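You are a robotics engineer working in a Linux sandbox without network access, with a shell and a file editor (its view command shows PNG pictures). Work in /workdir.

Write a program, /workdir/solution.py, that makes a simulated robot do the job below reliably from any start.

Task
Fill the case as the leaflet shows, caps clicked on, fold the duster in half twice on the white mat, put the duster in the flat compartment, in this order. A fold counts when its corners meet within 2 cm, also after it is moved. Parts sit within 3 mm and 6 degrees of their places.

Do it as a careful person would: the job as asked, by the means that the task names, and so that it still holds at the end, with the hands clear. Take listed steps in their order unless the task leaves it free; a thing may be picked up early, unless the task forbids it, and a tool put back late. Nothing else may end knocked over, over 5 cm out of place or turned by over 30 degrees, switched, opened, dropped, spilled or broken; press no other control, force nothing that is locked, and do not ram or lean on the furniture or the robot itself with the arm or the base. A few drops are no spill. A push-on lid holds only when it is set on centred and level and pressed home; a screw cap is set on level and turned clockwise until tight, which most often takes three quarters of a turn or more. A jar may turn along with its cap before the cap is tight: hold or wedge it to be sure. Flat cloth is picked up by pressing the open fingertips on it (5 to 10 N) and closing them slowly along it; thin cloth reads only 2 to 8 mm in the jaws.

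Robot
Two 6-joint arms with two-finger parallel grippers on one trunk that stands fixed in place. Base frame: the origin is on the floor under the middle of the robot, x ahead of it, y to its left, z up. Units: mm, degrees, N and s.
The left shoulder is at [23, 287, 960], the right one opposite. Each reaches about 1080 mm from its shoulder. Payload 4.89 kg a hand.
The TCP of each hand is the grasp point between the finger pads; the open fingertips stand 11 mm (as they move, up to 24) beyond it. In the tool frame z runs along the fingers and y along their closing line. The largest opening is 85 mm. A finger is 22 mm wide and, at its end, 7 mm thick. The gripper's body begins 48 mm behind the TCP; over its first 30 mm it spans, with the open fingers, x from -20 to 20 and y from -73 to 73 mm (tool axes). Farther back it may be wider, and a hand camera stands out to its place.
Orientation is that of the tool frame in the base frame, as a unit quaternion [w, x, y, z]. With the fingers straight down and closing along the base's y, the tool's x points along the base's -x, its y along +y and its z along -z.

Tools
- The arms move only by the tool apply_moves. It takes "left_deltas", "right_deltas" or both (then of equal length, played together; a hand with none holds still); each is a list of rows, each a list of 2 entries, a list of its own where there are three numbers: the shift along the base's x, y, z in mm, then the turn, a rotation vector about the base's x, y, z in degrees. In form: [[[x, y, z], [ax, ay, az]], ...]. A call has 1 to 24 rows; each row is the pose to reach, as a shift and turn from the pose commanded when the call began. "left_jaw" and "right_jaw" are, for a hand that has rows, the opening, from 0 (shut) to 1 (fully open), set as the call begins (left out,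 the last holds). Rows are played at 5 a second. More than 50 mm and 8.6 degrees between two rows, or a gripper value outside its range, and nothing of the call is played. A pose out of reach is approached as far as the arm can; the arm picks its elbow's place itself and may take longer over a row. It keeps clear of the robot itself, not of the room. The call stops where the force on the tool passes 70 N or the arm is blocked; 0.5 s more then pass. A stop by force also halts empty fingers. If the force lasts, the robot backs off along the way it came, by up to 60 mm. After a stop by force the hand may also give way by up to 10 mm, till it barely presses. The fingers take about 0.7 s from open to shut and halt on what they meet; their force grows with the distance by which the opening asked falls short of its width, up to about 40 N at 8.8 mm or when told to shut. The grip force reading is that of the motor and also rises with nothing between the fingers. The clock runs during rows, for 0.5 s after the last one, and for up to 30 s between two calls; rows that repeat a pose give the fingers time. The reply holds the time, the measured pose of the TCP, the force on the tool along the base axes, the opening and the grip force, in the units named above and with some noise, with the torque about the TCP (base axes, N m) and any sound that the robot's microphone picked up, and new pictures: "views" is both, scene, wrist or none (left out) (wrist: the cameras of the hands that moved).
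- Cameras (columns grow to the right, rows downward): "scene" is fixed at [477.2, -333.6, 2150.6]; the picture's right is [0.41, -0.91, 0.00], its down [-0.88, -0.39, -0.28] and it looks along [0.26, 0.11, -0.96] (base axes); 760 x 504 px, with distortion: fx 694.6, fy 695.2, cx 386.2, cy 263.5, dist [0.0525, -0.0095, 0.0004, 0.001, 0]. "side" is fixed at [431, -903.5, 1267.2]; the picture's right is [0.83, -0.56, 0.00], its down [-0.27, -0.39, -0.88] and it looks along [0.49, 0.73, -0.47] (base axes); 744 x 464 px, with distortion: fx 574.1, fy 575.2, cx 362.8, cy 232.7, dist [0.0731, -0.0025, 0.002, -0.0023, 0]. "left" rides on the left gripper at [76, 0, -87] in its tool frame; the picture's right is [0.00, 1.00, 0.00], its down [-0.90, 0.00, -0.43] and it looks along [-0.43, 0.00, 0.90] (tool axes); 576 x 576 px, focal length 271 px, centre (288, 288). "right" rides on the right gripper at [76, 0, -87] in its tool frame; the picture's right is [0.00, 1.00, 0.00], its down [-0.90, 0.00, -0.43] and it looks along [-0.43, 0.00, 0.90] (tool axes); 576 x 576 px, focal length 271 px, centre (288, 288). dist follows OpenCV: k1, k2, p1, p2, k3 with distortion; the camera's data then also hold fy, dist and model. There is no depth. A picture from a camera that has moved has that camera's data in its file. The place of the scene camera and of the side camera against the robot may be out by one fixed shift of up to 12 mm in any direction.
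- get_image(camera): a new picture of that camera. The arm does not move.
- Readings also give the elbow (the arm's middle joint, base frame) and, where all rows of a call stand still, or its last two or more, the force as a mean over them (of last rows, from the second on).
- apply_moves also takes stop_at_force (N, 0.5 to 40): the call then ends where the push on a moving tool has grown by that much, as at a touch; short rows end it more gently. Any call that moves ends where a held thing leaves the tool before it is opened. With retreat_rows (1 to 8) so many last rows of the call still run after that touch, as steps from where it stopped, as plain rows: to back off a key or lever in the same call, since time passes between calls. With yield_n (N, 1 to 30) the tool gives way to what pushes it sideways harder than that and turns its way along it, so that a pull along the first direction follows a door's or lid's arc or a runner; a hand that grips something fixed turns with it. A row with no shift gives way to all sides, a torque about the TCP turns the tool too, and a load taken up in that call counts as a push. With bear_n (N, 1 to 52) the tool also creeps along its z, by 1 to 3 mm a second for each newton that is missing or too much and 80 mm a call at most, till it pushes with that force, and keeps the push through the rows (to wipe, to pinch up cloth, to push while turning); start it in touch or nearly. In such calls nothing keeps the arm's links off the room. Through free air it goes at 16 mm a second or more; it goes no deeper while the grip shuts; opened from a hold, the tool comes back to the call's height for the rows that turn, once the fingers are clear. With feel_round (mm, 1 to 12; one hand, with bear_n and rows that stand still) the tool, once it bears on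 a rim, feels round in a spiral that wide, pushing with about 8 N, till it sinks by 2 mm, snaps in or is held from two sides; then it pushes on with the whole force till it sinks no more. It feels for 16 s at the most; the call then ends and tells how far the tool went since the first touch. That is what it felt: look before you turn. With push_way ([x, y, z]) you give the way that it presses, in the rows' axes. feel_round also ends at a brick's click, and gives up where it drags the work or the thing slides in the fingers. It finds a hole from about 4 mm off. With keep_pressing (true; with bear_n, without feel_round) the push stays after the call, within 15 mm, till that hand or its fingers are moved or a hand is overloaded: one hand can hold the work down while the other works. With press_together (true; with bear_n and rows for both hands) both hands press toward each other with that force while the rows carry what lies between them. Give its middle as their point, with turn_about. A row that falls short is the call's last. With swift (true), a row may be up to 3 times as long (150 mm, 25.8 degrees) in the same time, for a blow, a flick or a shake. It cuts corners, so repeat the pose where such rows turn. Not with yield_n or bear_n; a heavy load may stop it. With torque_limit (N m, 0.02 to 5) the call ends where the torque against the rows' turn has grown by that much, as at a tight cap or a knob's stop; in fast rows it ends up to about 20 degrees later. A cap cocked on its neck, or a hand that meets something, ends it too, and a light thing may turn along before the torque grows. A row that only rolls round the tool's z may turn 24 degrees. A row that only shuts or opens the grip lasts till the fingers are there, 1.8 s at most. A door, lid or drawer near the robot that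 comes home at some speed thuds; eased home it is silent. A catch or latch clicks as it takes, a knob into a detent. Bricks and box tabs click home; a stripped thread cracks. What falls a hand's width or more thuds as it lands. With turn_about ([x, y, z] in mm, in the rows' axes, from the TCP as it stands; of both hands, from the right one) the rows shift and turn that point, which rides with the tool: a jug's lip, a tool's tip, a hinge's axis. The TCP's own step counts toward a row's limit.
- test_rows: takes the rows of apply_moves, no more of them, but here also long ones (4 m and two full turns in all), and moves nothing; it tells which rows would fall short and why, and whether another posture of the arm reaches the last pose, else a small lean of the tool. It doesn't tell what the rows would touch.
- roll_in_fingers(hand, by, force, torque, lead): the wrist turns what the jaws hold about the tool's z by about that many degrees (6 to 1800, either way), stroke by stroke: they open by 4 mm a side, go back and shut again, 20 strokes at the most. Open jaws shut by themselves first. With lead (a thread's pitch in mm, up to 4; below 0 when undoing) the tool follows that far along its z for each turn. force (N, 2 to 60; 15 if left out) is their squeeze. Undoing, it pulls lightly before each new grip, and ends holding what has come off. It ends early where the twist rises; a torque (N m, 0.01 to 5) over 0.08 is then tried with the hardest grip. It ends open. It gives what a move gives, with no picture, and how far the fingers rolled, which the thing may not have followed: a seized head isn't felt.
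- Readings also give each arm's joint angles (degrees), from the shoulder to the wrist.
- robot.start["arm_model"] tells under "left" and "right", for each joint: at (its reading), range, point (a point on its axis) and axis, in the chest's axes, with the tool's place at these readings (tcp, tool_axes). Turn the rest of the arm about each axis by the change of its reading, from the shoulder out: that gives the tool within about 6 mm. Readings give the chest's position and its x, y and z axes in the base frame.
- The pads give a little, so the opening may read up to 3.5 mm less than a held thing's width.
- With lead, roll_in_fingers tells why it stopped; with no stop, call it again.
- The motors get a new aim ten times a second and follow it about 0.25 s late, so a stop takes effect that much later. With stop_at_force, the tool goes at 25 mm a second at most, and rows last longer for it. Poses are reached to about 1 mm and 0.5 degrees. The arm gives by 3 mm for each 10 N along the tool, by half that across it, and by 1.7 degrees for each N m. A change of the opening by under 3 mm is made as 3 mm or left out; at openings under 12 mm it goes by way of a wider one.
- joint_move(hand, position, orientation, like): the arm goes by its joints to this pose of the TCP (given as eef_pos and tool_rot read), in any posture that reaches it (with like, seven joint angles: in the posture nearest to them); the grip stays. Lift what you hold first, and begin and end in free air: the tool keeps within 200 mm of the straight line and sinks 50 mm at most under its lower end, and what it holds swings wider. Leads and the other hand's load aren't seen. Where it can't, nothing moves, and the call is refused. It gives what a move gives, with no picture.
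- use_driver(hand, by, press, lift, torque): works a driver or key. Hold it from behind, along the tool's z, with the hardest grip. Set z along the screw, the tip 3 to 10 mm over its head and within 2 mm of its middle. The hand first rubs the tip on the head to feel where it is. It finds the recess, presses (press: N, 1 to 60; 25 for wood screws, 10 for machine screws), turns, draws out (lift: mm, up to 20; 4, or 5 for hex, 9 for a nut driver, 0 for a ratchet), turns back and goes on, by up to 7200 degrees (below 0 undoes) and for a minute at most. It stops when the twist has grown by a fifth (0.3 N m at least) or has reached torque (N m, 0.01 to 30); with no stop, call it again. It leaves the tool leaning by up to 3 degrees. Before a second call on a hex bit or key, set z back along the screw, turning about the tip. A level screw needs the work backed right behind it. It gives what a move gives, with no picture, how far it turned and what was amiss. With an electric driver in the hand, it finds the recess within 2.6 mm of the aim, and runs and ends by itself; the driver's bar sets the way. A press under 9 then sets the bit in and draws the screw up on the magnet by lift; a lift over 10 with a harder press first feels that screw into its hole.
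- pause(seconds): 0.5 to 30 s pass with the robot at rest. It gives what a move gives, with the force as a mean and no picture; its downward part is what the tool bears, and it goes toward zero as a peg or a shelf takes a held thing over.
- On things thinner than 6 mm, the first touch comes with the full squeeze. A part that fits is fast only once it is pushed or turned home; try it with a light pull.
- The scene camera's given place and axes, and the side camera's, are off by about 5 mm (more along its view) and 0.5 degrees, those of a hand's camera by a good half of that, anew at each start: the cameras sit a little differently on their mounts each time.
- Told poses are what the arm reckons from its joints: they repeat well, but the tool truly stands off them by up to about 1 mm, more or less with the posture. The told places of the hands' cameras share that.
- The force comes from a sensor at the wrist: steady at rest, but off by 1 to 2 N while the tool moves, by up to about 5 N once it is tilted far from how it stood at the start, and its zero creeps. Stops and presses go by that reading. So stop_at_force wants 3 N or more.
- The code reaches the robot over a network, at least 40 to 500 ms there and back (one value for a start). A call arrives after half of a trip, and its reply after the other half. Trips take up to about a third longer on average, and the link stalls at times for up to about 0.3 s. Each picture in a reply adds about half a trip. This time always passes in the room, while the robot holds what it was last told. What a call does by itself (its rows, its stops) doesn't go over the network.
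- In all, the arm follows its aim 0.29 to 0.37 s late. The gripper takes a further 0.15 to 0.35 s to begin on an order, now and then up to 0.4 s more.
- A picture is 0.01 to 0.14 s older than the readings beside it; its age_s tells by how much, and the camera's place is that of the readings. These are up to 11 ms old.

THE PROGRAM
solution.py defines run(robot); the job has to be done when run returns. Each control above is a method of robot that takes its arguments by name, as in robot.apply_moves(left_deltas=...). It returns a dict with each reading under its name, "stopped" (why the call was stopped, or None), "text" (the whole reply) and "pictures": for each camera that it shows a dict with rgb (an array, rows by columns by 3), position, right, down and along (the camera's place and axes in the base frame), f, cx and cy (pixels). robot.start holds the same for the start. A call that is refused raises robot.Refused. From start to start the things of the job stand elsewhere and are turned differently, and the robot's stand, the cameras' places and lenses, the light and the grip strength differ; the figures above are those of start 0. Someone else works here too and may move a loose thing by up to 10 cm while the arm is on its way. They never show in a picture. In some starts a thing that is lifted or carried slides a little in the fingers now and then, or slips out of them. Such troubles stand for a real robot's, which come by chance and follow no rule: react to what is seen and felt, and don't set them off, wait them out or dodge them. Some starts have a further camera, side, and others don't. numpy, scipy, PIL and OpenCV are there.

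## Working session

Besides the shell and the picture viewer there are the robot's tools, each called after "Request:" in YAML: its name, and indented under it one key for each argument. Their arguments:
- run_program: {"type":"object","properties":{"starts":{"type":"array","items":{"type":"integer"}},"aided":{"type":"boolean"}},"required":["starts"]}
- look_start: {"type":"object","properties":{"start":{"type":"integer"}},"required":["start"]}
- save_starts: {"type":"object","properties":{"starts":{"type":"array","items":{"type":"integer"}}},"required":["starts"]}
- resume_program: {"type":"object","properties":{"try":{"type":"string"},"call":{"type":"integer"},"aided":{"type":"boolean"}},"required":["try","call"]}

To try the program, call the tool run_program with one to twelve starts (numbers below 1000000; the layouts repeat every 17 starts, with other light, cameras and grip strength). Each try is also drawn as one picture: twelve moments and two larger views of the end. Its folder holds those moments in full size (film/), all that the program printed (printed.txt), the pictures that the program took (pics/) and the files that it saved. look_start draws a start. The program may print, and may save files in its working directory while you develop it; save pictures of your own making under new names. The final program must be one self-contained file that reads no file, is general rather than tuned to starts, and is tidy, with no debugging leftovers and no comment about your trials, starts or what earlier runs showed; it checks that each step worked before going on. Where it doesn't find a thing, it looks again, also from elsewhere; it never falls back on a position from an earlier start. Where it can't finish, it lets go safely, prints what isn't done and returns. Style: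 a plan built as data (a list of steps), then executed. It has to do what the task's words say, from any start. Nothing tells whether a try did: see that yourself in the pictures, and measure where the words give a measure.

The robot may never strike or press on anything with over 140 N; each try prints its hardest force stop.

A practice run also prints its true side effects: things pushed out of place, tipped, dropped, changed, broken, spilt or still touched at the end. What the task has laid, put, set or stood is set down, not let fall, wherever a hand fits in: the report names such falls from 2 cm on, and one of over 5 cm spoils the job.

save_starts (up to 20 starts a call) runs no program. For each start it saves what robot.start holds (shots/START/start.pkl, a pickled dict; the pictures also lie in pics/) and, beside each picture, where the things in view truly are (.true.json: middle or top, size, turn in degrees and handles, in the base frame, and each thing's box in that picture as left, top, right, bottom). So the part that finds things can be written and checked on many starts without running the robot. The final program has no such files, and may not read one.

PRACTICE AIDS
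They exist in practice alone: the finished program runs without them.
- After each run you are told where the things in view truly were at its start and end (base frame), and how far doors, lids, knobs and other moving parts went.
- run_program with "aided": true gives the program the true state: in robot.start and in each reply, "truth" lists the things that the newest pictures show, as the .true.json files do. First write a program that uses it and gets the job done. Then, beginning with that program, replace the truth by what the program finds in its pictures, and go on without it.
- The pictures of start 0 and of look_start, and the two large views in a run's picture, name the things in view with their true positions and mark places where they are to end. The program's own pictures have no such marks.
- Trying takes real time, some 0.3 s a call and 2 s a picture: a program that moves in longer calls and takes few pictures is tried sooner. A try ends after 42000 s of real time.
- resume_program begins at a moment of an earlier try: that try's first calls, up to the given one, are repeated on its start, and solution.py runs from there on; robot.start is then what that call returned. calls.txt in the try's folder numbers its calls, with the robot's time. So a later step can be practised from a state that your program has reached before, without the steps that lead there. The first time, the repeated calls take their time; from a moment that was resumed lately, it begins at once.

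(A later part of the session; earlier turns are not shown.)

```bash
cd /workdir && cat src/f_outline.py src/g_duster.py src/z_plan.py
```

```text
# ---------------------------------------------------------------- the duster's outline

SIDE = 270.0  # side of the duster


def purple_mask(plan):
    rgb = cv2.GaussianBlur(plan.rgb, (0, 0), 0.8)
    grey = rgb.min(-1)
    white = np.median(rgb[plan.seen & (grey >= np.percentile(grey[plan.seen], 93))], axis=0)
    r, g, b = np.moveaxis(rgb * (200 / np.maximum(white, 1)), -1, 0)
    mask = (((r + b) / 2 - g) > 0.16 * (g + 25)) & (r > 0.97 * g) & (b > 1.08 * g) & (r < 1.25 * b)
    return cv2.morphologyEx((mask & plan.seen).astype(np.uint8), cv2.MORPH_CLOSE, np.ones((3, 3)))


def fit_line(points):
    """A point on the line through the points, and its direction from the first to the last."""
    middle = points.mean(0)
    along = np.linalg.svd(points - middle, full_matrices=False)[2][0]
    return middle, along * np.sign(along @ (points[-1] - points[0]))


def meet(first, second):
    return first[0] + first[1] * cross2(second[0] - first[0], second[1]) / (cross2(first[1], second[1]) + 1e-9)


@dataclass
class Tip:
    """A place where the outline comes to a point."""
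    index: int
    place: np.ndarray
    inward: np.ndarray
    angle: float
    legs: list  # how far the outline runs straight from here, counter-clockwise and clockwise
    room: float  # how far inwards the cloth is smooth
    shade: float  # how much darker the ground is beside it, which tells of thickness

    @property
    def score(self):
        """How much this looks like one of the duster's own corners, lying free."""
        return float((0.1 + 0.9 * ramp(self.room, 8, 32)) * (0.1 + 0.9 * ramp(abs(self.angle - 88), 30, 10))
                     * (0.15 + 0.85 * ramp(self.shade, 0.2, 0.05)) * ramp(min(self.legs), 8, 28))


class Outline:
    """The duster's silhouette on the table, counter-clockwise in steps of 1 mm."""

    def __init__(self, plan):
        self.plan = plan
        contours, _ = cv2.findContours(purple_mask(plan), cv2.RETR_EXTERNAL, cv2.CHAIN_APPROX_NONE)
        largest = max(contours, key=cv2.contourArea, default=None)
        if largest is None or cv2.contourArea(largest) * plan.scale ** 2 < 2500:
            raise Trouble("the duster is not in view")
        self.hidden = cv2.dilate((~plan.seen).astype(np.uint8), np.ones((7, 7)))
        self.whole = not self.hidden[largest[:, 0, 1], largest[:, 0, 0]].any()
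        points = plan.place(largest[:, 0])
        if cross2(points, np.roll(points, -1, 0)).sum() < 0:
            points = points[::-1]
        points = np.mean([np.roll(points, k, 0) for k in (-2, -1, 0, 1, 2)], axis=0)
        loop = np.vstack([points, points[:1]])
        run = np.concatenate([[0], np.cumsum(np.linalg.norm(np.diff(loop, axis=0), axis=1))])
        self.points = np.column_stack([np.interp(np.arange(0, run[-1]), run, loop[:, k]) for k in (0, 1)])
        moments = cv2.moments(self.points.astype(np.float32))
        self.cover = moments["m00"] / SIDE ** 2
        self.middle = vec(moments["m10"], moments["m01"]) / moments["m00"]
        self.light = np.log(cv2.GaussianBlur(plan.rgb.sum(-1), (0, 0), 1.2) + 10)
        self.slope = np.hypot(cv2.Sobel(self.light, -1, 1, 0), cv2.Sobel(self.light, -1, 0, 1)) / 8
        ahead, behind = (np.roll(self.points, k, 0) - self.points for k in (-13, 13))
        angles = np.degrees(np.arctan2(cross2(ahead, behind), (ahead * behind).sum(1))) % 360
        lowest = np.min([np.roll(angles, k) for k in range(-12, 13)], axis=0)
        self.tips = [self.tip(int(i)) for i in np.flatnonzero((angles == lowest) & (angles < 140))
                     if not self.sample(self.hidden, self.points[i])]

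    def sample(self, image, places):
        cells = np.clip(self.plan.cell(places).round().astype(int), 0, np.array(image.shape[::-1]) - 1)
        return image[cells[..., 1], cells[..., 0]]

    def point(self, index):
        return self.points[index % len(self.points)]

    def straight(self, index, way):
        """How far the outline runs straight from an index on, and the line that it starts along."""
        for length in range(16, 130, 4):
            points = self.point(index + way * np.arange(4, length + 5))
            middle, along = fit_line(points)
            if np.abs(cross2(along, points - middle)).max() > 1.2 + length / 100:
                break
        return length, fit_line(self.point(index + way * np.arange(4, min(length, 36) + 1)))

    def tip(self, index):
        legs, lines = zip(*(self.straight(index, way) for way in (1, -1)))
        ahead, behind = (along for _, along in lines)
        angle = (bearing(behind) - bearing(ahead)) % 360
        inward, place = heading(bearing(ahead) + angle / 2), meet(*lines)
        if norm(place - self.point(index)) > 7:
            place = self.point(index)
        a, b = np.mgrid[0:60:1.5, 0:60:1.5]
        inside = place + inward * 6.5 + a[..., None] * ahead + b[..., None] * behind
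        creases = ((inside - place) @ inward)[self.sample(self.slope, inside) > 0.022]
        shades = []
        for along, side in ((ahead, -90), (behind, 90)):
            edge, out = place + np.arange(6, 26)[:, None] * along, heading(bearing(along) + side)
            shades.append(abs(np.mean(self.sample(self.light, edge + out * 18)
                                      - self.sample(self.light, edge + out * 4.5))))
        return Tip(index, place, inward, angle, list(legs), np.sort(np.r_[creases, [70] * 3])[2], min(shades))

    def bulge(self, first, last):
        """How far the outline between two indices strays from the straight line."""
        points = self.point(np.arange(first, first + (last - first) % len(self.points) + 1))
        return float(np.abs(cross2(unit(points[-1] - points[0]), points - points[0])).max())

    def edges(self):
        """(likelihood, first tip, last tip) for what may be whole edges of the duster, counter-clockwise."""
        found = []
        for first, last in itertools.permutations(self.tips, 2):
            chord = last.place - first.place
            askew = max(abs(wrap(bearing(tip.inward) - bearing(chord) - angle))
                        for tip, angle in ((first, 45), (last, 135)))
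            fit = (ramp(norm(chord) / SIDE, 0.8, 0.95) * ramp(norm(chord) / SIDE, 1.08, 1.03) * ramp(askew, 50, 15)
                   * ramp(self.bulge(first.index, last.index), 70, 15))
            found.append((fit * np.sqrt(first.score * last.score), first, last))
        return sorted((edge for edge in found if edge[0] > 0.2), key=lambda edge: -edge[0])

    def corners(self):
        """The corners of the four-sided shape that fits the outline, counter-clockwise from the near right."""
        box = cv2.boxPoints(cv2.minAreaRect(self.points.astype(np.float32))).astype(float)
        box = np.array(sorted(box, key=lambda corner: bearing(corner - self.middle)))
        marks = [int(np.linalg.norm(self.points - corner, axis=1).argmin()) for corner in box]
        sides = []
        for first, last in zip(marks, np.roll(marks, -1)):
            length = max((last - first) % len(self.points), 20)
            sides.append(fit_line(self.point(first + np.arange(length // 10, length - length // 10))))
        return np.array([meet(sides[i - 1], sides[i]) for i in range(4)])

    def is_flat(self):
        corners = self.corners()
        sides = np.linalg.norm(corners - np.roll(corners, 1, 0), axis=1)
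        gaps = [np.linalg.norm(self.points - corner, axis=1).min() for corner in corners]
        return self.whole and self.cover > 0.93 and sides.min() > 0.95 * SIDE and max(gaps) < 9


# ---------------------------------------------------------------- handling the duster

class Duster:
    """Spreads, folds and moves the duster."""

    def __init__(self, rig, bench):
        self.rig, self.bench = rig, bench
        self.mat = None
        self.floor = TABLE + 2
        self.inwards = {}  # for each hand that holds the cloth: where the cloth lay from it, in the tool frame

    # ---- looking

    def sight_mat(self, middle, distance, yaw):
        self.rig.travel({LEFT: self.rig.viewpoint(LEFT, at(middle, self.floor), distance, yaw)}, LEVEL + 30, dwell=1)
        view = self.rig.view(LEFT)
        return view, mat_edges(view, middle)

    def locate_mat(self):
        """Find the mat, and by its edges how the left hand's camera sits."""
        rig = self.rig
        rig.travel({RIGHT: PARKED[RIGHT]}, LEVEL + 30)
        beside = self.bench.case.middle + (0, 300)
        guesses = [find_mat(rig.view("scene"), *WORKSPACE, 6), beside, beside + (0, 150), beside - (120, 0)]
        for guess in (guess for guess in guesses if guess is not None):
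            middle = find_mat(self.sight_mat(guess, 480, 0)[0], guess, 380, 3)
            if middle is None:
                continue
            sightings = [self.sight_mat(middle, *pose) for pose in ((400, -65), (330, 65), (390, 0))]
            if all(len(edges) > 15 for _, edges in sightings):
                mount, pose, misfit = fit_mount(sightings, mat_errors, [*middle, 0])
                if misfit < 2.5:
                    rig.mounts[LEFT], self.mat = mount, pose[:2]
                    return
        raise Trouble("the mat was not found")

    def look(self, hand=LEFT, target=None, distance=390):
        rig = self.rig
        target = at(self.mat if target is None else target, self.floor)
        yaw = 0.0 if hand == LEFT else rig.arms[hand].radial(target)
        rig.travel({hand: rig.viewpoint(hand, target, distance, yaw)}, LEVEL)
        return Outline(Plan(rig.view(hand), self.mat, 340, self.floor + 1))

    def park(self):
        """Take the right hand out of the way, above the table beside the case."""
        spot = at(self.mat + (-60, -400), self.floor + 230)
        if norm(self.rig.position(RIGHT) - spot) > 20:
            self.rig.travel({RIGHT: (spot, tool(0))}, LEVEL + 30)

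    # ---- holding

    def tips(self, hand):
        return self.rig.position(hand) + self.rig.rotation(hand).apply(UP) * TIP

    def yaw(self, hand):
        return bearing(self.rig.rotation(hand).apply(vec(0, 1, 0))) - 90

    def grip_pose(self, hand, spot, closing, then_turn=0.0):
        """(cost, position, rotation) with the fingertips on the mat at a spot, closing along a direction."""
        arm, options = self.rig.arms[hand], [(np.inf, 0, None, None)]
        for side, swing, lean in itertools.product((90, -90), (0, 12, -12, 24, -24, 40, -40), range(-40, 41, 8)):
            yaw = bearing(closing) + side + swing
            rotation = tool(yaw, lean)
            tips = at(spot + heading(yaw) * np.clip(lean, -9, 9), self.floor + 11 * abs(np.sin(np.radians(lean))))
            position = tips - rotation.apply(UP) * TIP
            twist = arm.twist(position, rotation)
            if arm.slack(position, rotation) > 12 and abs(twist) < 155:
                room = self.bench.clearance(position, rotation, 40, spot)
                cost = (abs(swing) + abs(lean) + abs(twist) / 20 + max(abs(twist + then_turn) - 130, 0)
                        + 10 * max(12 - room, 0))
                options.append((cost, len(options), position, rotation))
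        cost, _, position, rotation = min(options)
        return cost, position, rotation

    def pinch(self, grips, opening=30, force=10, then_turn=0.0):
        """Pinch the cloth at each hand's (spot, direction into the cloth); returns whether all hold it."""
        rig = self.rig
        poses = {hand: self.grip_pose(hand, *grip, then_turn) for hand, grip in grips.items()}
        if max(cost for cost, _, _ in poses.values()) > 200:
            return False
        rig.travel({hand: (p + UP * 45, r) for hand, (_, p, r) in poses.items()}, LEVEL, jaw=opening)
        rig.move({hand: [(p + UP * 1.5, r)] for hand, (_, p, r) in poses.items()}, step=22)
        rig.stay(grips, bear_n=force, push_way=DOWN, dwell=2)
        rig.stay(grips, bear_n=force, push_way=DOWN, dwell=1, jaw=0)
        rig.shift(grips, UP * 14, step=8, jaw=0)
        for hand, (_, inward) in grips.items():
            self.inwards[hand] = rig.rotation(hand).inv().apply(at(inward, 0))
        return self.holds(grips)

    def holds(self, hands):
        return all(self.rig.gap(hand) > 0.45 for hand in hands)

    def let_go(self, hands):
        self.rig.stay(hands, jaw=32, dwell=1)
        self.rig.shift(hands, UP * 60, step=30)
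        for hand in hands:
            self.inwards.pop(hand, None)

    def carry(self, paths, **options):
        """Move the fingertips along paths of (point, yaw); returns whether the cloth stayed in."""
        poses = {hand: [] for hand in paths}
        for hand, path in paths.items():
            for point, yaw in path:
                rotation = self.rig.arms[hand].eased(point + UP * TIP, tool(yaw), 25)
                poses[hand].append((point - rotation.apply(UP) * TIP, rotation))
        self.rig.move(poses, **options)
        return self.holds(paths)

    def yaw_for(self, hand, inward, place):
        """The yaw at which the cloth leaves the fingers in a direction, as far as the wrist allows."""
        radial = self.rig.arms[hand].radial(place)
        yaw = inward - bearing(tool(0).apply(self.inwards[hand]))
        return radial + np.clip(wrap(yaw - radial), -135, 135)

    # ---- spreading

    def corner_grip(self, tip):
        depth = np.clip(tip.room - 4, 24, 34)
        return tip.place + tip.inward * (depth - 15), tip.inward

    def trail(self):
        """Hang the duster from the left hand and lay it out along the mat, keeping hold."""
        x, y = self.mat + (-45, -150)
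        yaw = self.yaw_for(LEFT, -90, self.mat)
        return self.carry({LEFT: [(at(self.tips(LEFT), self.floor + 150), self.yaw(LEFT)),
                                  (vec(x, y + 30, self.floor + 400), yaw)]}, dwell=2) and \
            self.carry({LEFT: [(vec(x, y, self.floor + 365), yaw), (vec(x, y + 375, self.floor + 16), yaw)]}, step=36)

    def drape(self, way, span, middle, drop):
        """Hang the duster from both hands and lay it down, away from the robot (way 1) or towards it (-1).

        The hands end `span` apart round `middle`; `drop` is how far the cloth hangs down.
        """
        now = {hand: self.tips(hand) for hand in HANDS}
        swing = wrap(bearing(now[LEFT] - now[RIGHT]) - 90)
        first, width = (now[LEFT] + now[RIGHT]) / 2, norm(now[LEFT] - now[RIGHT])
        start = at(middle - (way * (drop - 5), 0), self.floor + drop + 25)
        yaws = {}
        for hand, side in zip(HANDS, (1, -1)):
            radial = self.rig.arms[hand].radial(middle)
            yaws[hand] = radial + vec(wrap(self.yaw(hand) - radial),
                                      self.yaw_for(hand, -side * (90 + 45 * way), middle) - radial)

        def follow(stations, **options):
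            return self.carry({hand: [(centre + at(heading(90 + swing * (1 - done)) * side * apart / 2, 0),
                                       np.interp(done, (0, 1), yaws[hand])) for centre, apart, done in stations]
                               for hand, side in zip(HANDS, (1, -1))}, **options)

        raised, loose = at(first, self.floor + 130), min(width, span) - 12
        if not follow([(raised, loose, 0)] + [(raised + (start - raised) * f, loose, f) for f in (1 / 3, 2 / 3, 1)]):
            return False
        follow([(start, span + 30, 1)], stop_at_force=4)
        span = norm(self.tips(LEFT) - self.tips(RIGHT)) - 6
        return self.holds(HANDS) and follow([(start + (way * 12, 0, -25), span, 1),
                                             (at(middle, self.floor + 14), span, 1)], step=34)

    def lay_flat(self, way):
        return self.drape(way, SIDE - 45, self.mat + (way * (SIDE / 2 - 22) - 18, -10), SIDE - 20)

    def open_by_edge(self, first, last):
        """Take both ends of an edge and lay the duster out from it."""
        chord = bearing(last.place - first.place)
        way = 1 if abs(wrap(chord - 105)) < 90 else -1
        ends = dict(zip((RIGHT, LEFT)[::way], (first, last)))
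        if self.pinch({hand: self.corner_grip(tip) for hand, tip in ends.items()}, then_turn=wrap(90 * way - chord)):
            self.lay_flat(way)

    def open_from_corner(self):
        """With the duster trailing from the left hand, work the right hand's way to a neighbouring corner."""
        for stage in range(2):
            held = self.tips(LEFT)[:2]
            outline = self.look(RIGHT, self.mat + (-30, 20 * stage - 10), 340)
            reach = lambda tip: norm(tip.place - held) / SIDE
            neighbours = [tip for tip in outline.tips if 0.8 < reach(tip) < 1.0 and tip.score > 0.45
                          and 20 < abs(wrap(bearing(held - tip.place) - bearing(tip.inward))) < 70]
            if neighbours:
                tip = max(neighbours, key=lambda tip: tip.score)
                way = 1 if cross2(held - tip.place, tip.inward) > 0 else -1
                if self.pinch({RIGHT: self.corner_grip(tip)}, then_turn=wrap(90 - bearing(held - tip.place))):
                    self.lay_flat(way)
                return
            tail = max(outline.tips, key=reach, default=None)
            if stage or tail is None or reach(tail) < 1.15:
                return
            way = 1 if min(tail.legs[0], 90) >= min(tail.legs[1], 90) - 15 else -1
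            index = tail.index + way * int(np.clip(tail.legs[way < 0] - 15, 70, 105))
            inward = heading(bearing(outline.point(index + 12) - outline.point(index - 12)) + 90)
            spot = outline.point(index) + inward * 19
            if not (self.pinch({RIGHT: (spot, inward)})
                    and self.drape(1, norm(spot - held), self.mat + (95, 60), 225)):
                return
            self.let_go([RIGHT])

    def spread(self):
        """Work the crumpled duster flat: by a tip, then by a corner and an edge, then by two corners."""
        for _ in range(ROUNDS):
            self.park()
            outline = self.look()
            if outline.is_flat():
                return outline
            edges = outline.edges() if outline.cover > 0.4 else []
            if edges:
                self.open_by_edge(*max(edges, key=lambda edge: edge[0] * (
                    1 - abs(wrap(bearing(edge[2].place - edge[1].place) - 95, 180)) / 200))[1:])
            elif self.pinch({LEFT: self.corner_grip(max(outline.tips, key=lambda tip: tip.score))}) and self.trail():
                self.open_from_corner()
            if self.inwards:
                self.let_go(list(self.inwards))
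        raise Trouble("the duster could not be spread out")


ROUNDS = 2


# ---------------------------------------------------------------- the job

PLAN = [
    ("find the case", "bench", "locate_case"),
    ("find the parts", "bench", "survey"),
    ("put the tube in", "bench", "seat", "tube"),
    ("put the bottle in", "bench", "seat", "bottle"),
    ("put the blower in", "bench", "seat", "blower"),
    ("put the blue eyepiece in", "bench", "seat", "blue eyepiece"),
    ("put the yellow eyepiece in", "bench", "seat", "yellow eyepiece"),
    ("put the red eyepiece in", "bench", "seat", "red eyepiece"),
    ("cap the bottle", "bench", "cap", "teal cap", "bottle"),
    ("cap the tube", "bench", "cap", "green cap", "tube"),
    ("cap the blue eyepiece", "bench", "cap", "white cap", "blue eyepiece"),
    ("cap the yellow eyepiece", "bench", "cap", "white cap", "yellow eyepiece"),
    ("cap the red eyepiece", "bench", "cap", "white cap", "red eyepiece"),
]


def run(robot):
    rig = Rig(robot)
    bench = Bench(rig)
    workers = {"bench": bench}
    for index, (_, worker, action, *arguments) in enumerate(PLAN):
        try:
            getattr(workers[worker], action)(*arguments)
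        except (Trouble, robot.Refused) as trouble:
            print(f"Stopped, since {trouble}. Not done:", "; ".join(step[0] for step in PLAN[index:]))
            break
    else:
        print("Done.")
    if bench.carried:
        bench.put_back()
    rig.travel(PARKED, LEVEL + 100)
```

```bash
cd /workdir && cat exp/dev.py exp/x_fold.py exp/x_spread.py build.sh; cat exp/queue
```

```text
# ================================================================ dev hooks (not part of the final program)
import time, pickle, os, traceback, sys
np.set_printoptions(suppress=True)
T0=time.time(); DEV={'n':0,'truth':None,'img':0}
def P(*a):
    with open('log.txt','a') as f: print(*a,file=f)
def thing(name):
    r=[t for t in (DEV['truth'] or []) if t['name']==name]
    return r[0] if r else None
def true_corners():
    d=thing('duster'); return None if d is None else np.array(d['own_corners'])
_init=Rig.__init__
def _rinit(s,robot):
    if 'arm_model' not in robot.start:
        st=pickle.load(open('/workdir/shots/1/start.pkl','rb')); robot.start['arm_model']=st['arm_model']
    DEV['truth']=robot.start.get('truth'); _init(s,robot)
Rig.__init__=_rinit
_call=Rig.call
def _c(s,control,**a):
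    r=_call(s,control,**a); DEV['n']+=1
    if r.get('truth'): DEV['truth']=r['truth']
    fr=[f.name for f in traceback.extract_stack()[:-1] if f.name not in('move','go','shift','stay','travel','view','run','<module>','follow','_c','wrapped','_run_module_as_main','_run_code','snap')][-2:]
    hs=[h for h in HANDS if h+'_deltas' in a or a.get('hand')==h]
    ex=[l for l in r['text'].split('\n') if not l.startswith(('left_','right_','chest','t:','left joints','right joints')) and l.strip() and control!='get_image']
    d=thing('duster') if DEV.get('cloth') else None
    P('#%d t=%.0f r=%.0f'%(DEV['n'],s.reading['t'],time.time()-T0),'/'.join(fr),control if control!='apply_moves' else '',*['%s%s F%s g%.1f/%.0f'%(h[0],s.position(h),s.force(h).round(0).astype(int),s.gap(h),s.reading[h+'_gripper_force']) for h in hs],
      '' if d is None else ('%s '%str(np.array(d['own_corners']).astype(int).tolist()).replace(' ','') if DEV['cloth']>1 or control=='get_image' else '')+'%.2f'%d['lies_open'],' | '.join(ex).replace('stopped in row','STOP').replace('; the commanded pose','#').split('#')[0].replace('the force on the tool changed by as much as was asked','force')[:500])
    return r
Rig.call=_c
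NAMES={'red eyepiece':'red eyepiece','yellow eyepiece':'yellow eyepiece','blue eyepiece':'blue eyepiece','brass extender tube':'tube','lens fluid bottle':'bottle','orange dust blower':'blower','white eye cap':'white cap','green tube cap':'green cap','teal bottle cap':'teal cap'}
def tr(name): return [(t['centre'],t['tilt']) for t in (DEV['truth'] or []) if NAMES.get(t['name'])==name]
def spy(owner,name,after=None):
    f=owner[name] if isinstance(owner,dict) else getattr(owner,name)
    def wrapped(*a,**k):
        if after is None: P('=====',name,[x for x in a[1:] if isinstance(x,(str,int,float))])
        r=f(*a,**k)
        if after: P('  >>',name,after(r,*a))
        return r
    if isinstance(owner,dict): owner[name]=wrapped
    else: setattr(owner,name,wrapped)
spy(Bench,'seat'); spy(Bench,'cap'); spy(Bench,'survey'); spy(Bench,'put_back'); spy(Bench,'press')
spy(Bench,'plan_hold',lambda r,*a:np.round(r))
spy(Bench,'lower',lambda r,*a:round(r,1))
spy(Bench,'shows',lambda r,s,n,*a:(r,tr(n)))
spy(Bench,'follow_case',lambda r,s:(s.case.middle.round(1),round(s.case.yaw,2)))
spy(Bench,'notice',lambda r,s,v:(len(r),len(s.loose),sum(s.left.values()),'WRONG' if DEV['truth'] and any(tr(n) and min(norm(np.array(c[:2])-p) for c,_ in tr(n))>10 for n,p in s.loose) else '',' '.join('%s%s'%(n[:3]+n[-3:],p.round().astype(int).tolist()) for n,p in s.loose)))
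spy(globals(),'fit_part',lambda r,v,n,f:(n,r.round(1),(r-f[:2]).round(1),min([(np.array(c[:2])-r).round(1).tolist() for c,_ in tr(n)],key=norm,default=None)))
spy(globals(),'fit_mount',lambda r,s,*a:(r[0].round(2),r[1].round(1),round(r[2],2),[len(d) for _,d in s]))
if 'Outline' in globals():
    _oi=Outline.__init__
    def _o(s,plan,*a,**k):
        name='o%03d'%DEV['n']; C=true_corners()
        im=np.clip(plan.rgb[:,:,::-1]*(215/np.percentile(plan.rgb,97)),0,255).astype(np.uint8).copy()
        pickle.dump(dict(rgb=plan.rgb.astype(np.uint8),seen=plan.seen,origin=plan.origin,scale=plan.scale,true=C),open(name+'.pkl','wb'))
        try: _oi(s,plan,*a,**k)
        except Trouble: cv2.imwrite(name+'.png',im); raise
        cv2.polylines(im,[plan.cell(s.points).round().astype(np.int32)],True,(0,255,0),1)
        if C is not None:
            for i,c in enumerate(C): cv2.circle(im,tuple(plan.cell(c).round().astype(int).tolist()),4,(0,0,255),-1 if c[2]<747 else 1)
        im=np.ascontiguousarray(im.transpose(1,0,2)[::-1,::-1]); H,W=im.shape[:2]
        def near(t): return '' if C is None else '*%d'%np.linalg.norm(C[:,:2]-t.place,axis=1).argmin() if np.linalg.norm(C[:,:2]-t.place,axis=1).min()<9 else ''
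        for t in s.tips:
            x,y=plan.cell(t.place)
            if t.score>0.04: cv2.putText(im,'%d'%(100*t.score),(int(W-y),int(H-x)),0,0.7,(255,120,0),2)
        cv2.putText(im,'cover %.2f %s'%(s.cover,'' if s.whole else 'cut'),(200,90),0,0.9,(0,255,255),2)
        cv2.imwrite(name+'.png',im[60:-60,20:-80]); P('OUTLINE',name,'cover %.3f'%s.cover,'whole',s.whole,'tips',' '.join('%s%s:%.2f'%(t.place.round().astype(int).tolist(),near(t),t.score) for t in s.tips if t.score>0.08 or near(t)),'edges',[round(e[0],2) for e in s.edges()])
    Outline.__init__=_o
    for _n in ('trail','drape','open_by_edge','open_from_corner'): spy(Duster,_n)
def cloth_setup(robot):
    rig=Rig(robot); DEV['cloth']=1; b=Bench(rig)
    c=thing('eyepiece case'); m=thing('white mat')
    if c is None or m is None:
        rig.call('get_image',camera='scene'); c=thing('eyepiece case'); m=thing('white mat')
    b.case=Case(c['centre'][:2],c['yaw']+90)
    b.tops={n:BED+KINDS[n].height+3 for n in HOLES}
    d=Duster(rig,b); d.mat=np.array(m['top'][:2])
    return rig,b,d
def variant():
    q=open('/workdir/exp/queue').read().strip().split('\n'); open('/workdir/exp/queue','w').write('\n'.join(q[1:])); P('VARIANT',q[0]); return eval('dict(%s)'%q[0])
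def corners_now():
    C=true_corners()[:,:2]; m=C.mean(0); o=sorted(range(4),key=lambda i:bearing(C[i]-m))
    return C[o],o   # NR, FR, FL, NL
def xpinch(d,grips,g,force,floor=0,roll=0):
    rig=d.rig
    poses={h:d.grip_pose(h,*gr)[1:] for h,gr in grips.items()}
    poses={h:(p,Rotation.from_rotvec(at(heading(bearing(grips[h][1])-90),0)*roll,degrees=True)*r) for h,(p,r) in poses.items()}
    rig.travel({h:(p+UP*35,r) for h,(p,r) in poses.items()},850,jaw=g)
    rig.move({h:[(p+UP*(0.5+floor),r)] for h,(p,r) in poses.items()},step=22)
    rig.stay(grips,bear_n=force,push_way=DOWN,dwell=2); rig.stay(grips,bear_n=force,push_way=DOWN,dwell=1,jaw=0)
def xfold(d,anchors,inwards,a,n,top,short,low,sweep,sweep_z,tilt=0):
    rig=d.rig; paths={}; outs={}
    for h,q in anchors.items():
        p0=d.tips(h)[:2]; out=outs[h]=-(inwards[h]-2*(inwards[h]@n)*n); p1=q+2*((a-q)@n)*n-out*short
        dy=wrap(-2*(bearing(inwards[h])-bearing(n))); y0=d.yaw(h); paths[h]=[]
        for f,z in ((0.03,0.2),(0.2,0.75),(0.45,1),(0.7,0.8),(0.9,0.35),(1,0)):
            r=Rotation.from_rotvec(at(heading(bearing(out)+90),0)*tilt*f,degrees=True)*tool(y0+dy*f)
            paths[h].append((at(p0+(p1-p0)*f,d.floor+low*f+z*top)-r.apply(UP)*TIP,r))
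    rig.move(paths,step=30)
    rig.stay(anchors,jaw=24,dwell=1)
    if sweep:
        rig.move({h:[(at(paths[h][-1][0][:2]+outs[h]*s,paths[h][-1][0][2]-low+z),None) for s,z in ((2,sweep_z),(sweep,sweep_z))] for h in anchors},step=12)
    rig.shift(anchors,UP*60,step=30)
def dist(i,j): C=true_corners(); return (C[i]-C[j]).round().astype(int).tolist()
def run(robot):
    V=variant(); G=V.get
    rig,b,d=cloth_setup(robot); b.tops={}; DEV['cloth']=2
    C,o=corners_now()
    n=unit(C[0]+C[3]-C[1]-C[2]); grips={}; anchors={}; inw={}
    g,D=G('g',44),G('D',30)
    for h,k,other in ((LEFT,2,1),(RIGHT,1,2)):
        along=unit(C[other]-C[k])
        if G('diag'): inw[h]=unit(n+along); anchors[h]=C[k]+inw[h]*D
        else: inw[h]=n; anchors[h]=C[k]+along*12+n*D
        grips[h]=(anchors[h]-inw[h]*g/2,inw[h])
    if G('diag'):
        for h in HANDS: xpinch(d,{h:grips[h]},g,8)
    else: xpinch(d,grips,g,8)
    C2=true_corners()[o,:2]; P('dragged',(C2-C).tolist())
    anchors={h:q+C2[k]-C[k] for (h,q),k in zip(anchors.items(),(3,0))}
    xfold(d,anchors,inw,C.mean(0)+(C2[[0,3]]-C[[0,3]]).mean(0),n,85,G('short',0),8,G('sweep',50),G('sz',3),G('tilt',0))
    P('FOLD1',dist(o[2],o[3]),dist(o[1],o[0]))
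    d.park(); ol=d.look(); Q=ol.corners(); P(Q.round().tolist())
    n=unit(Q[0]+Q[1]-Q[2]-Q[3]); g,D=G('g2',46),G('D2',32)
    q=Q[3]+(Q[2]-Q[3])*G('at',0.45)+n*D
    B=true_corners()[[o[0],o[1]],:2].mean(0)
    xpinch(d,{LEFT:(q-n*g/2,n)},g,8,1,G('roll',3))
    shift=true_corners()[[o[0],o[1]],:2].mean(0)-B; P('dragged',shift)
    xfold(d,{LEFT:q+shift},{LEFT:n},Q.mean(0)+shift,n,85,G('short2',0),12,G('sweep2',50),G('sz2',6),G('tilt2',0))
    P('FOLD2',dist(o[2],o[3]),dist(o[1],o[0]),dist(o[2],o[1]),dist(o[3],o[0]))
    ol=d.look(); P(ol.corners().round().tolist())
def run(robot):
    rig,b,d=cloth_setup(robot)
    try: o=d.spread(); print('FLAT'); P('FLAT',o.corners().round(1).tolist())
    except Trouble as e: print(e); d.park(); print(d.look().is_flat())
#!/bin/bash
# ./build.sh            -> clean program ; ./build.sh exp/x.py -> with dev hooks (+ experiment overriding run)
cd /workdir
if [ -z "$1" ]; then cat src/*.py > solution.py; else cat src/*.py exp/dev.py "$@" > solution.py; fi
python3 -c "exec(compile(open('solution.py').read(),'solution.py','exec'))" && wc -l solution.py; date
```

```bash
cd /workdir && cat src/c_set.py src/e_bench.py
```

```text
# ---------------------------------------------------------------- the set and its case

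@dataclass
class Kind:
    """One sort of part. All are round and stand upright; heights count from the foot."""
    radius: float
    height: float
    grip: float  # height of the finger pads' hold; 0 is as low as the table allows
    marks: list  # rings that give it away: (colours, height, inner and outer radius, share that will do)
    edges: list  # circles that show sharply: (height, radius, degrees to each side of the camera)
    count: int = 1


def eyepiece(colour):
    marks = [(colour, 62, 11.5, 14.5, 1), ("lens", 61, 0, 8, 0.9), (f"{colour} lens dark", 44, 13, 17, 0.8)]
    return Kind(18.5, 62, 46, marks, [(62, 14.9, 180), (62, 11.1, 180)])


def cap(colour, radius, count=1):
    marks = [(colour, 14, 0, radius / 2, 1), (colour, 14, radius - 4, radius - 1.5, 1),
             ("table", 7, radius + 6, radius + 10, 0.9), (f"not {colour}", 7, radius + 4, radius + 8, 1)]
    return Kind(radius, 14, 0, marks, [(14, radius - 0.1, 180)], count)


KINDS = {
    "blower": Kind(22.5, 102, 42, [("orange", 18, 10, 16, 1), ("orange", 43, 15, 22, 1), ("orange", 66, 11, 17, 1)],
                   [(71.5, 5.5, 80)]),
    "red eyepiece": eyepiece("red"),
    "yellow eyepiece": eyepiece("yellow"),
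    "blue eyepiece": eyepiece("blue"),
    "tube": Kind(19.5, 78, 56, [("yellow white", 78, 16.5, 19, 1), ("yellow", 78, 16.5, 19, 0.6),
                                ("table teal white", 76, 0, 11, 0.9)], [(78, 19.1, 180), (78, 15.9, 180)]),
    "bottle": Kind(13, 80, 48, [("white", 80, 0, 7.5, 1), ("not white", 80, 10, 15, 0.35), ("teal", 30, 0, 15, 0.3),
                                ("teal white", 25, 0, 11, 0.9), ("teal white", 55, 0, 11, 0.9),
                                ("table teal", 52, 10, 12.5, 0.5), ("not white", 10, 17, 23, 0.75)],
                   [(80, 8, 180), (65, 8.2, 70), (44, 12.7, 70)]),
    "green cap": cap("green", 22.5),
    "white cap": cap("white", 19, 3),
    "teal cap": cap("teal", 11),
}
BULB = (43.0, vec(22.8, 22.8, 35.6))  # the blower's bulb: height of its middle, and its half axes
TABLE = 740.0
WALL = TABLE + 24  # top of the case
RIM = TABLE + 22  # top of the block with the holes
BED = TABLE + 5  # floor of the holes and of the compartment
MAT = 336.0
CASE = vec(324, 198)
PITCH = 62.0
# Places in the case's own axes: from its middle towards the holes, and to the left of that.
DOTS = {"red": vec(34.5, PITCH), "yellow": vec(34.5, 0), "blue": vec(34.5, -PITCH)}
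HOLES = {"red eyepiece": vec(60.5, PITCH), "yellow eyepiece": vec(60.5, 0), "blue eyepiece": vec(60.5, -PITCH),
         "blower": vec(125.5, PITCH), "bottle": vec(125.5, 0), "tube": vec(125.5, -PITCH)}
OVERLAP = 11.0  # how far a cap reaches down over its part
COMPARTMENT = vec(-65.5, 0)


class Case:
    def __init__(self, middle, yaw):
        self.middle, self.yaw = np.asarray(middle, float), float(yaw)

    @classmethod
    def through(cls, dots):
        """The case whose dots lie at the given places."""
        names = [name for name in DOTS if name in dots]
        case = cls((0, 0), wrap(bearing(dots[names[0]] - dots[names[-1]]) - 90))
        return cls(np.mean([dots[name] - case.place(DOTS[name]) for name in names], axis=0), case.yaw)

    def place(self, local):
        local = np.asarray(local, float)
        return self.middle + local[..., :1] * heading(self.yaw) + local[..., 1:] * heading(self.yaw + 90)

    def local(self, places):
        return (np.asarray(places, float)[..., :2] - self.middle) @ np.column_stack(
            [heading(self.yaw), heading(self.yaw + 90)])


# ---------------------------------------------------------------- filling the case

LEVEL = TABLE + 150  # at this height the empty hand passes over every part
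WORKSPACE = (vec(750, -100), vec(600, 800))  # middle and half size of what the arms can reach
YARD = (vec(20, -230), vec(350, 340))  # the same for where parts may stand, in the case's axes
SURVEY = [(-10, -240, 320), (150, -240, 280), (-110, -130, 230), (170, -100, 230), (-80, -390, 230),
          (170, -390, 230), (40, -260, 200), (-170, 20, 260)]
PARKED = {LEFT: (vec(330, 620, 1080), tool(20)), RIGHT: (vec(300, -680, 1080), tool(-30))}
DOWN = [0, 0, -1]


def fingertips(gap):
    """How far the fingertips stand beyond the TCP at an opening."""
    return float(np.sqrt(57.5 ** 2 - (gap / 2 - 5.7) ** 2) - 33)


def hand_shape(gap):
    """The hand as balls (x, y, z, radius) in the tool frame."""
    half, tip = gap / 2, fingertips(gap)
    finger = [(8, half + 3.5, tip - 3, 3.5), (8, half + 4, tip - 13, 4), (8, half + 5, tip - 24, 5),
              (7, half + 7, tip - 35, 7), (8, half + 16, tip - 47, 8), (8, half + 25, tip - 51, 8),
              (8, 58, -68, 10), (10, 12, -58, 10)]
    balls = [(x * i, y * side, z, r) for x, y, z, r in finger for i in (-1, 0, 1) for side in (-1, 1)]
    balls += [(0, 0, z, 42) for z in (-110, -150, -190)] + [(81, 0, -98, 27), (55, 0, -115, 22)]
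    return np.array(balls, float)


class Bench:
    """Moves the parts from the table into the case, with the right hand."""

    def __init__(self, rig):
        self.rig = rig
        self.case = None
        self.loose = []  # (kind's name, place) of what is known to stand on the table
        self.left = {name: kind.count for name, kind in KINDS.items()}
        self.tops = {}  # height reached by each part in the case, cap included
        self.carried = None  # (kind's name, pose at which it was taken)

    # ---- where things are

    def hover(self, position, rotation, level=LEVEL, **options):
        above = at(position, level)
        goal = (above, self.rig.arms[RIGHT].eased(above, rotation, 8))
        return self.rig.travel({RIGHT: goal}, min(level, LEVEL + 40), dwell=1, **options)

    def sight_dots(self, place, height, swing=0.0, beyond=0.0, half=190):
        """(view, dot pixels) with the hand above a place."""
        radial = self.rig.arms[RIGHT].radial(place)
        self.hover(place + heading(radial) * beyond, tool(radial + swing), TABLE + height)
        view = self.rig.view(RIGHT)
        return view, find_dots(view, place, half)

    def locate_case(self):
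        """Find the case, and by its dots how the hand camera sits."""
        rig = self.rig
        rig.travel({LEFT: PARKED[LEFT]}, LEVEL + 100)
        guesses = guess_case(rig.view("scene"), *WORKSPACE)[:1]
        for attempt in range(8):
            if not guesses:
                rig.travel({RIGHT: PARKED[RIGHT]}, LEVEL + 100)
                guesses = guess_case(rig.view("scene"), *WORKSPACE) + [vec(x, -120) for x in (480, 680, 880)]
            sightings = [self.sight_dots(guesses.pop(0) + DOTS["yellow"], 320, half=260)]
            if len(sightings[0][1]) < 3:
                continue
            rough = case_from(*sightings[0])
            middle = rough.place(DOTS["yellow"])
            sightings += [self.sight_dots(middle, *pose) for pose in ((160, -70, -15), (150, 0, 40), (160, 70, -15))]
            mount, pose, misfit = fit_mount(sightings, dot_errors, [*rough.middle, rough.yaw])
            self.case = Case(pose[:2], pose[2])
            if misfit < 2.5 and all(dots for _, dots in sightings):
                rig.mounts[RIGHT] = mount
                return
            guesses.insert(0, self.case.middle)
        raise Trouble("the case was not found")

    def follow_case(self):
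        """Measure the case anew, from elsewhere if need be."""
        view, middle = self.rig.view(RIGHT), self.case.place(DOTS["yellow"])
        dots, level = find_dots(view, middle, 150), self.rig.position(RIGHT)[2] - TABLE
        for height, beyond in ((max(level, 170), -20), (260, -30), (320, 50), (320, -110)):
            if not dots:
                view, dots = self.sight_dots(middle, height, beyond=beyond, half=260)
        if not dots:
            raise Trouble("the case is no longer in sight")
        self.case = case_from(view, dots)

    def notice(self, view):
        """Bring the list of loose parts up to date with a picture; returns those that it shows."""
        masks, shown = colours(view), []
        for name in self.tops:
            view.hide(envelope(name, at(self.case.place(HOLES[name]), BED)))
        reach = 0.95 * (view.position[2] - TABLE)
        for name in (name for name in KINDS if self.left[name]):
            plan, score, seen = likeness(view, masks, name, at(view.position, TABLE), reach)
            places = plan.places()
            local = self.case.local(places)
            seen &= np.linalg.norm(places - view.position[:2], axis=2) < reach
            score *= seen & (np.abs(local) > CASE / 2 + 5).any(2) & (np.abs(local - YARD[0]) < YARD[1]).all(2)
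            known = [place for other, place in self.loose if other == name]
            found = [place for likely, place in plan.peaks(score, 0.3, 36, 8)
                     if likely > 0.62 or any(norm(place - old) < 12 for old in known)][:self.left[name]]
            hidden = [old for old in known if all(norm(old - place) > 30 for place in found)
                      and not (seen & (np.linalg.norm(places - old, axis=2) < 6)).sum() > 24]
            self.loose = [entry for entry in self.loose if entry[0] != name]
            self.loose += [(name, place) for place in (found + hidden)[:self.left[name]]]
            for place in found:
                view.hide(envelope(name, at(place, TABLE)))
                shown.append((name, place))
        return shown

    def survey(self, wanted=None):
        """Look over the table from one place after another, until the wanted part (or all) is known."""
        for x, y, height in SURVEY:
            self.hover(self.case.place((x, y)), tool(0), TABLE + height, jaw=JAW_MAX)
            self.notice(self.rig.view(RIGHT))
            names = [name for name, _ in self.loose]
            if wanted in names or len(names) == sum(self.left.values()):
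                return
        if wanted:
            raise Trouble(f"no {wanted} stands on the table")

    def shows(self, name, hole, floor):
        """Whether the hand's camera finds a part at its place in the case."""
        view, foot = self.rig.view(RIGHT), at(self.case.place(HOLES[hole]), floor)
        _, score, _ = likeness(view, colours(view), name, foot, 40)
        return score[18:23, 18:23].max() > 0.3 and norm(fit_part(view, name, foot) - foot[:2]) < 2.6

    # ---- how the hand fits in

    def columns(self, skip):
        """Everything that stands, but for the thing at `skip`, as rows of (x, y, radius, top)."""
        things = [(name, place, TABLE + KINDS[name].height) for name, place in self.loose]
        things += [(name, self.case.place(HOLES[name]), top) for name, top in self.tops.items()]
        rows = [(0, 0, 0, 0)]
        for name, place, top in things:
            if norm(place - skip) > 12:
                rows += [(*place, 22.5, top - 34), (*place, 5, top)] if name == "blower" else \
                    [(*place, KINDS[name].radius + 2, top)]
        return np.array(rows, float)

    def clearance(self, position, rotation, gap, target):
        """Least distance of the hand from the other parts, the case and whatever stands behind them."""
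        shape = hand_shape(gap)
        balls = position + rotation.apply(shape[:, :3])
        columns = self.columns(target)
        aside = np.linalg.norm(balls[:, None, :2] - columns[:, :2], axis=2) - columns[:, 2]
        parts = np.hypot(np.maximum(aside, 0), np.maximum(balls[:, 2:] - columns[:, 3], 0)).min(1)
        beyond = np.maximum(np.abs(self.case.local(balls)) - CASE / 2, 0)
        case = np.hypot(np.linalg.norm(beyond, axis=1), np.maximum(balls[:, 2] - WALL, 0))
        limit = max(target[0] + 38, self.case.middle[0] + CASE[0] / 2)
        leaflet = limit + 0.33 * (balls[:, 2] - TABLE) - balls[:, 0]
        return float((np.minimum(np.minimum(parts, case), leaflet) - shape[:, 3]).min())

    def hold_pose(self, name, foot, yaw, lean):
        """Tool pose that holds a part whose foot is at the given point."""
        kind, rotation = KINDS[name], tool(yaw, lean)
        tip = fingertips(2 * kind.radius)
        if kind.grip:
            return foot + UP * kind.grip - rotation.apply(UP) * (tip - 13), rotation
        sine = np.sin(np.radians(lean))
        tips = foot + at(heading(yaw) * 9 * sine, 2 + 11 * abs(sine))
        return tips - rotation.apply(UP) * tip, rotation

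    def best_yaw(self, name, foot, lean, gap):
        """(cost, yaw) of the best way to have the hand round a part at this lean."""
        arm, options = self.rig.arms[RIGHT], [(np.inf, 0)]
        for swing in range(-96, 97, 8):
            yaw = arm.radial(foot) + swing
            pose = self.hold_pose(name, foot, yaw, lean)
            if arm.slack(*pose) > 12:
                room = self.clearance(*pose, gap, foot[:2])
                options.append((abs(swing) / 12 + 3 * max(12 - room, 0) + 20 * max(3 - room, 0), yaw))
        return min(options)

    def plan_hold(self, name, source, target):
        """One lean, with a yaw for taking the part and a yaw for setting it down."""
        width = 2 * KINDS[name].radius
        options = []
        for lean in (lean for lean in range(-40, 50, 4) if name != "blower" or abs(lean) >= 28):
            (take, first), (put, second) = (self.best_yaw(name, foot, lean, width + extra)
                                            for foot, extra in ((source, 14), (target, 9)))
            options.append((take + put + abs(lean) / 2, lean, first, second))
        cost, lean, first, second = min(options)
        if cost == np.inf:
            raise Trouble(f"the {name} is out of reach")
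        return lean, first, second

    # ---- moving parts

    def lower(self, position, rotation, by_feel, **options):
        """Go down to a pose, the last millimetres by feel; returns by how much the hand stays above it."""
        if not self.rig.go(RIGHT, position + UP * by_feel, rotation, step=32, dwell=1, **options):
            self.rig.go(RIGHT, position, rotation, stop_at_force=8)
        return self.rig.position(RIGHT)[2] - position[2]

    def holds(self, name):
        """Whether the part is in the jaws; the blower's rubber gives."""
        squeeze = 2 * KINDS[name].radius - self.rig.gap(RIGHT)
        return -2.5 < squeeze < (17 if name == "blower" else 8) and self.rig.reading["right_gripper_force"] > 10

    def let_go(self, name):
        self.rig.stay([RIGHT], jaw=2 * KINDS[name].radius + 9)
        self.carried = None
        self.hover(self.rig.position(RIGHT), self.rig.rotation(RIGHT), LEVEL + 15, step=35)

    def put_back(self):
        """Stand the part in the hand where it was taken from."""
        name, (position, rotation) = self.carried
        self.hover(position, rotation, position[2] + 125)
        self.lower(position - UP * 8, rotation, 30)
        self.let_go(name)

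    def take(self, name, target):
        """Pick a part up; returns the lean and the yaw at which to set it down on the target, or None."""
        rig, kind = self.rig, KINDS[name]
        if name not in dict(self.loose):
            self.survey(name)
        place = dict(self.loose)[name]
        lean, yaw, last_yaw = self.plan_hold(name, at(place, TABLE), target)
        self.hover(*self.hold_pose(name, at(place, TABLE), yaw, lean), LEVEL + 15 * (kind.height > 70), jaw=JAW_MAX)
        view = rig.view(RIGHT)
        near = [seen for other, seen in self.notice(view) if other == name and norm(seen - place) < 20]
        if not near:
            self.loose = [entry for entry in self.loose if entry[1] is not place]
            return None
        place, opening = fit_part(view, name, at(near[0], TABLE)), 2 * kind.radius + 14
        if self.clearance(*self.hold_pose(name, at(place, TABLE), yaw, lean), opening, place) < 3:
            lean, yaw, last_yaw = self.plan_hold(name, at(place, TABLE), target)
            self.hover(*self.hold_pose(name, at(place, TABLE), yaw, lean), LEVEL + 15)
        position, rotation = self.hold_pose(name, at(place, TABLE), yaw, lean)
        if self.lower(position, rotation, min(kind.height - kind.grip, 30) + 16, jaw=opening) < 3:
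            rig.stay([RIGHT], jaw=0)
        self.loose = [entry for entry in self.loose if norm(entry[1] - place) > 20]
        if not self.holds(name):
            self.let_go(name)
            return None
        self.carried = (name, (position, rotation))
        return lean, last_yaw

    def aim(self, name, hole, floor, lean, yaw):
        """Carry the part above its place; returns the pose that has it home, or None if it was lost."""
        for _ in range(3):
            position, rotation = self.hold_pose(name, at(self.case.place(HOLES[hole]), floor), yaw, lean)
            level = max(position[2] - floor + BED + 114, LEVEL)
            self.hover(position, rotation, level)
            if not self.holds(name):
                return None
            self.follow_case()
            foot = at(self.case.place(HOLES[hole]), floor)
            if norm(self.hold_pose(name, foot, yaw, lean)[0] - position) < 8:
                break
        position, rotation = self.hold_pose(name, foot, yaw, lean)
        if norm(self.rig.position(RIGHT)[:2] - position[:2]) > 10:
            self.hover(position, rotation, level)
        return (position, rotation) if self.holds(name) else None

    def bring(self, name, hole, floor, depth):
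        """Fetch a part and lower it until it has gone `depth` mm into or over what takes it."""
        rig = self.rig
        for _ in range(7):
            hold = self.take(name, at(self.case.place(HOLES[hole]), floor))
            for search in (4, 6) if hold else ():
                pose = self.aim(name, hole, floor, *hold)
                if not pose:
                    break
                short = self.lower(pose[0] - UP * 6, pose[1], depth + 18) - 6
                if short > 2.5:
                    found = rig.stay([RIGHT], bear_n=16, feel_round=search, push_way=DOWN)
                    short = rig.position(RIGHT)[2] - pose[0][2] - (depth - 8 if found else 0)
                if short < 2.5 and self.holds(name):
                    return
            if self.carried and self.holds(name):
                self.put_back()
            self.carried = None
        raise Trouble(f"the {name} could not be brought to its place")

    def confirm(self, name, hole, floor):
        """Whether a part is seen at its place, if need be after a second look from elsewhere."""
        if self.shows(name, hole, floor):
            return True
        place = self.case.place(HOLES[hole])
        self.hover(place - (25, 0), tool(self.rig.arms[RIGHT].radial(place)), LEVEL + 50, jaw=JAW_MAX)
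        self.follow_case()
        return self.shows(name, hole, floor)

    def seat(self, name):
        """Stand a part in its hole."""
        for _ in range(3):
            self.bring(name, name, BED, RIM - BED)
            self.let_go(name)
            if self.confirm(name, name, BED):
                self.left[name] -= 1
                self.tops[name] = BED + KINDS[name].height
                return
        raise Trouble(f"the {name} does not sit in its hole")

    def press(self, hole, floor):
        """Push a cap home with the shut fingertips; returns whether it clicked or is down."""
        rig, snaps = self.rig, self.rig.snaps
        top = at(self.case.place(HOLES[hole]), floor + 14)
        for lean in range(0, 50, 4):
            yaw = rig.arms[RIGHT].radial(top)
            tips = top + at(heading(yaw) * 9 * bool(lean), 11 * np.sin(np.radians(lean)))
            rotation = tool(yaw, lean)
            position = tips - rotation.apply(UP) * TIP
            if rig.arms[RIGHT].slack(position, rotation) > 12:
                break
        self.hover(position, rotation, LEVEL + 15, jaw=0)
        self.lower(position - UP * 4, rotation, 24)
        for force in (35, 52):
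            if rig.snaps == snaps:
                rig.stay([RIGHT], bear_n=force, push_way=DOWN, dwell=5)
        down = rig.position(RIGHT)[2] - position[2] < 1
        self.hover(position, rotation, LEVEL + 15, step=35)
        return rig.snaps > snaps or down

    def cap(self, name, hole):
        """Set a cap on a part in the case and click it home."""
        rig, floor = self.rig, self.tops[hole] - OVERLAP
        for _ in range(3):
            snaps = rig.snaps
            self.bring(name, hole, floor, OVERLAP)
            if rig.snaps == snaps:
                rig.shift([RIGHT], UP * -10, step=3, dwell=1)
            self.let_go(name)
            if (rig.snaps > snaps or self.press(hole, floor)) and self.confirm(name, hole, floor):
                self.left[name] -= 1
                self.tops[hole] = floor + KINDS[name].height
                return
        raise Trouble(f"the {name} is not on")
```

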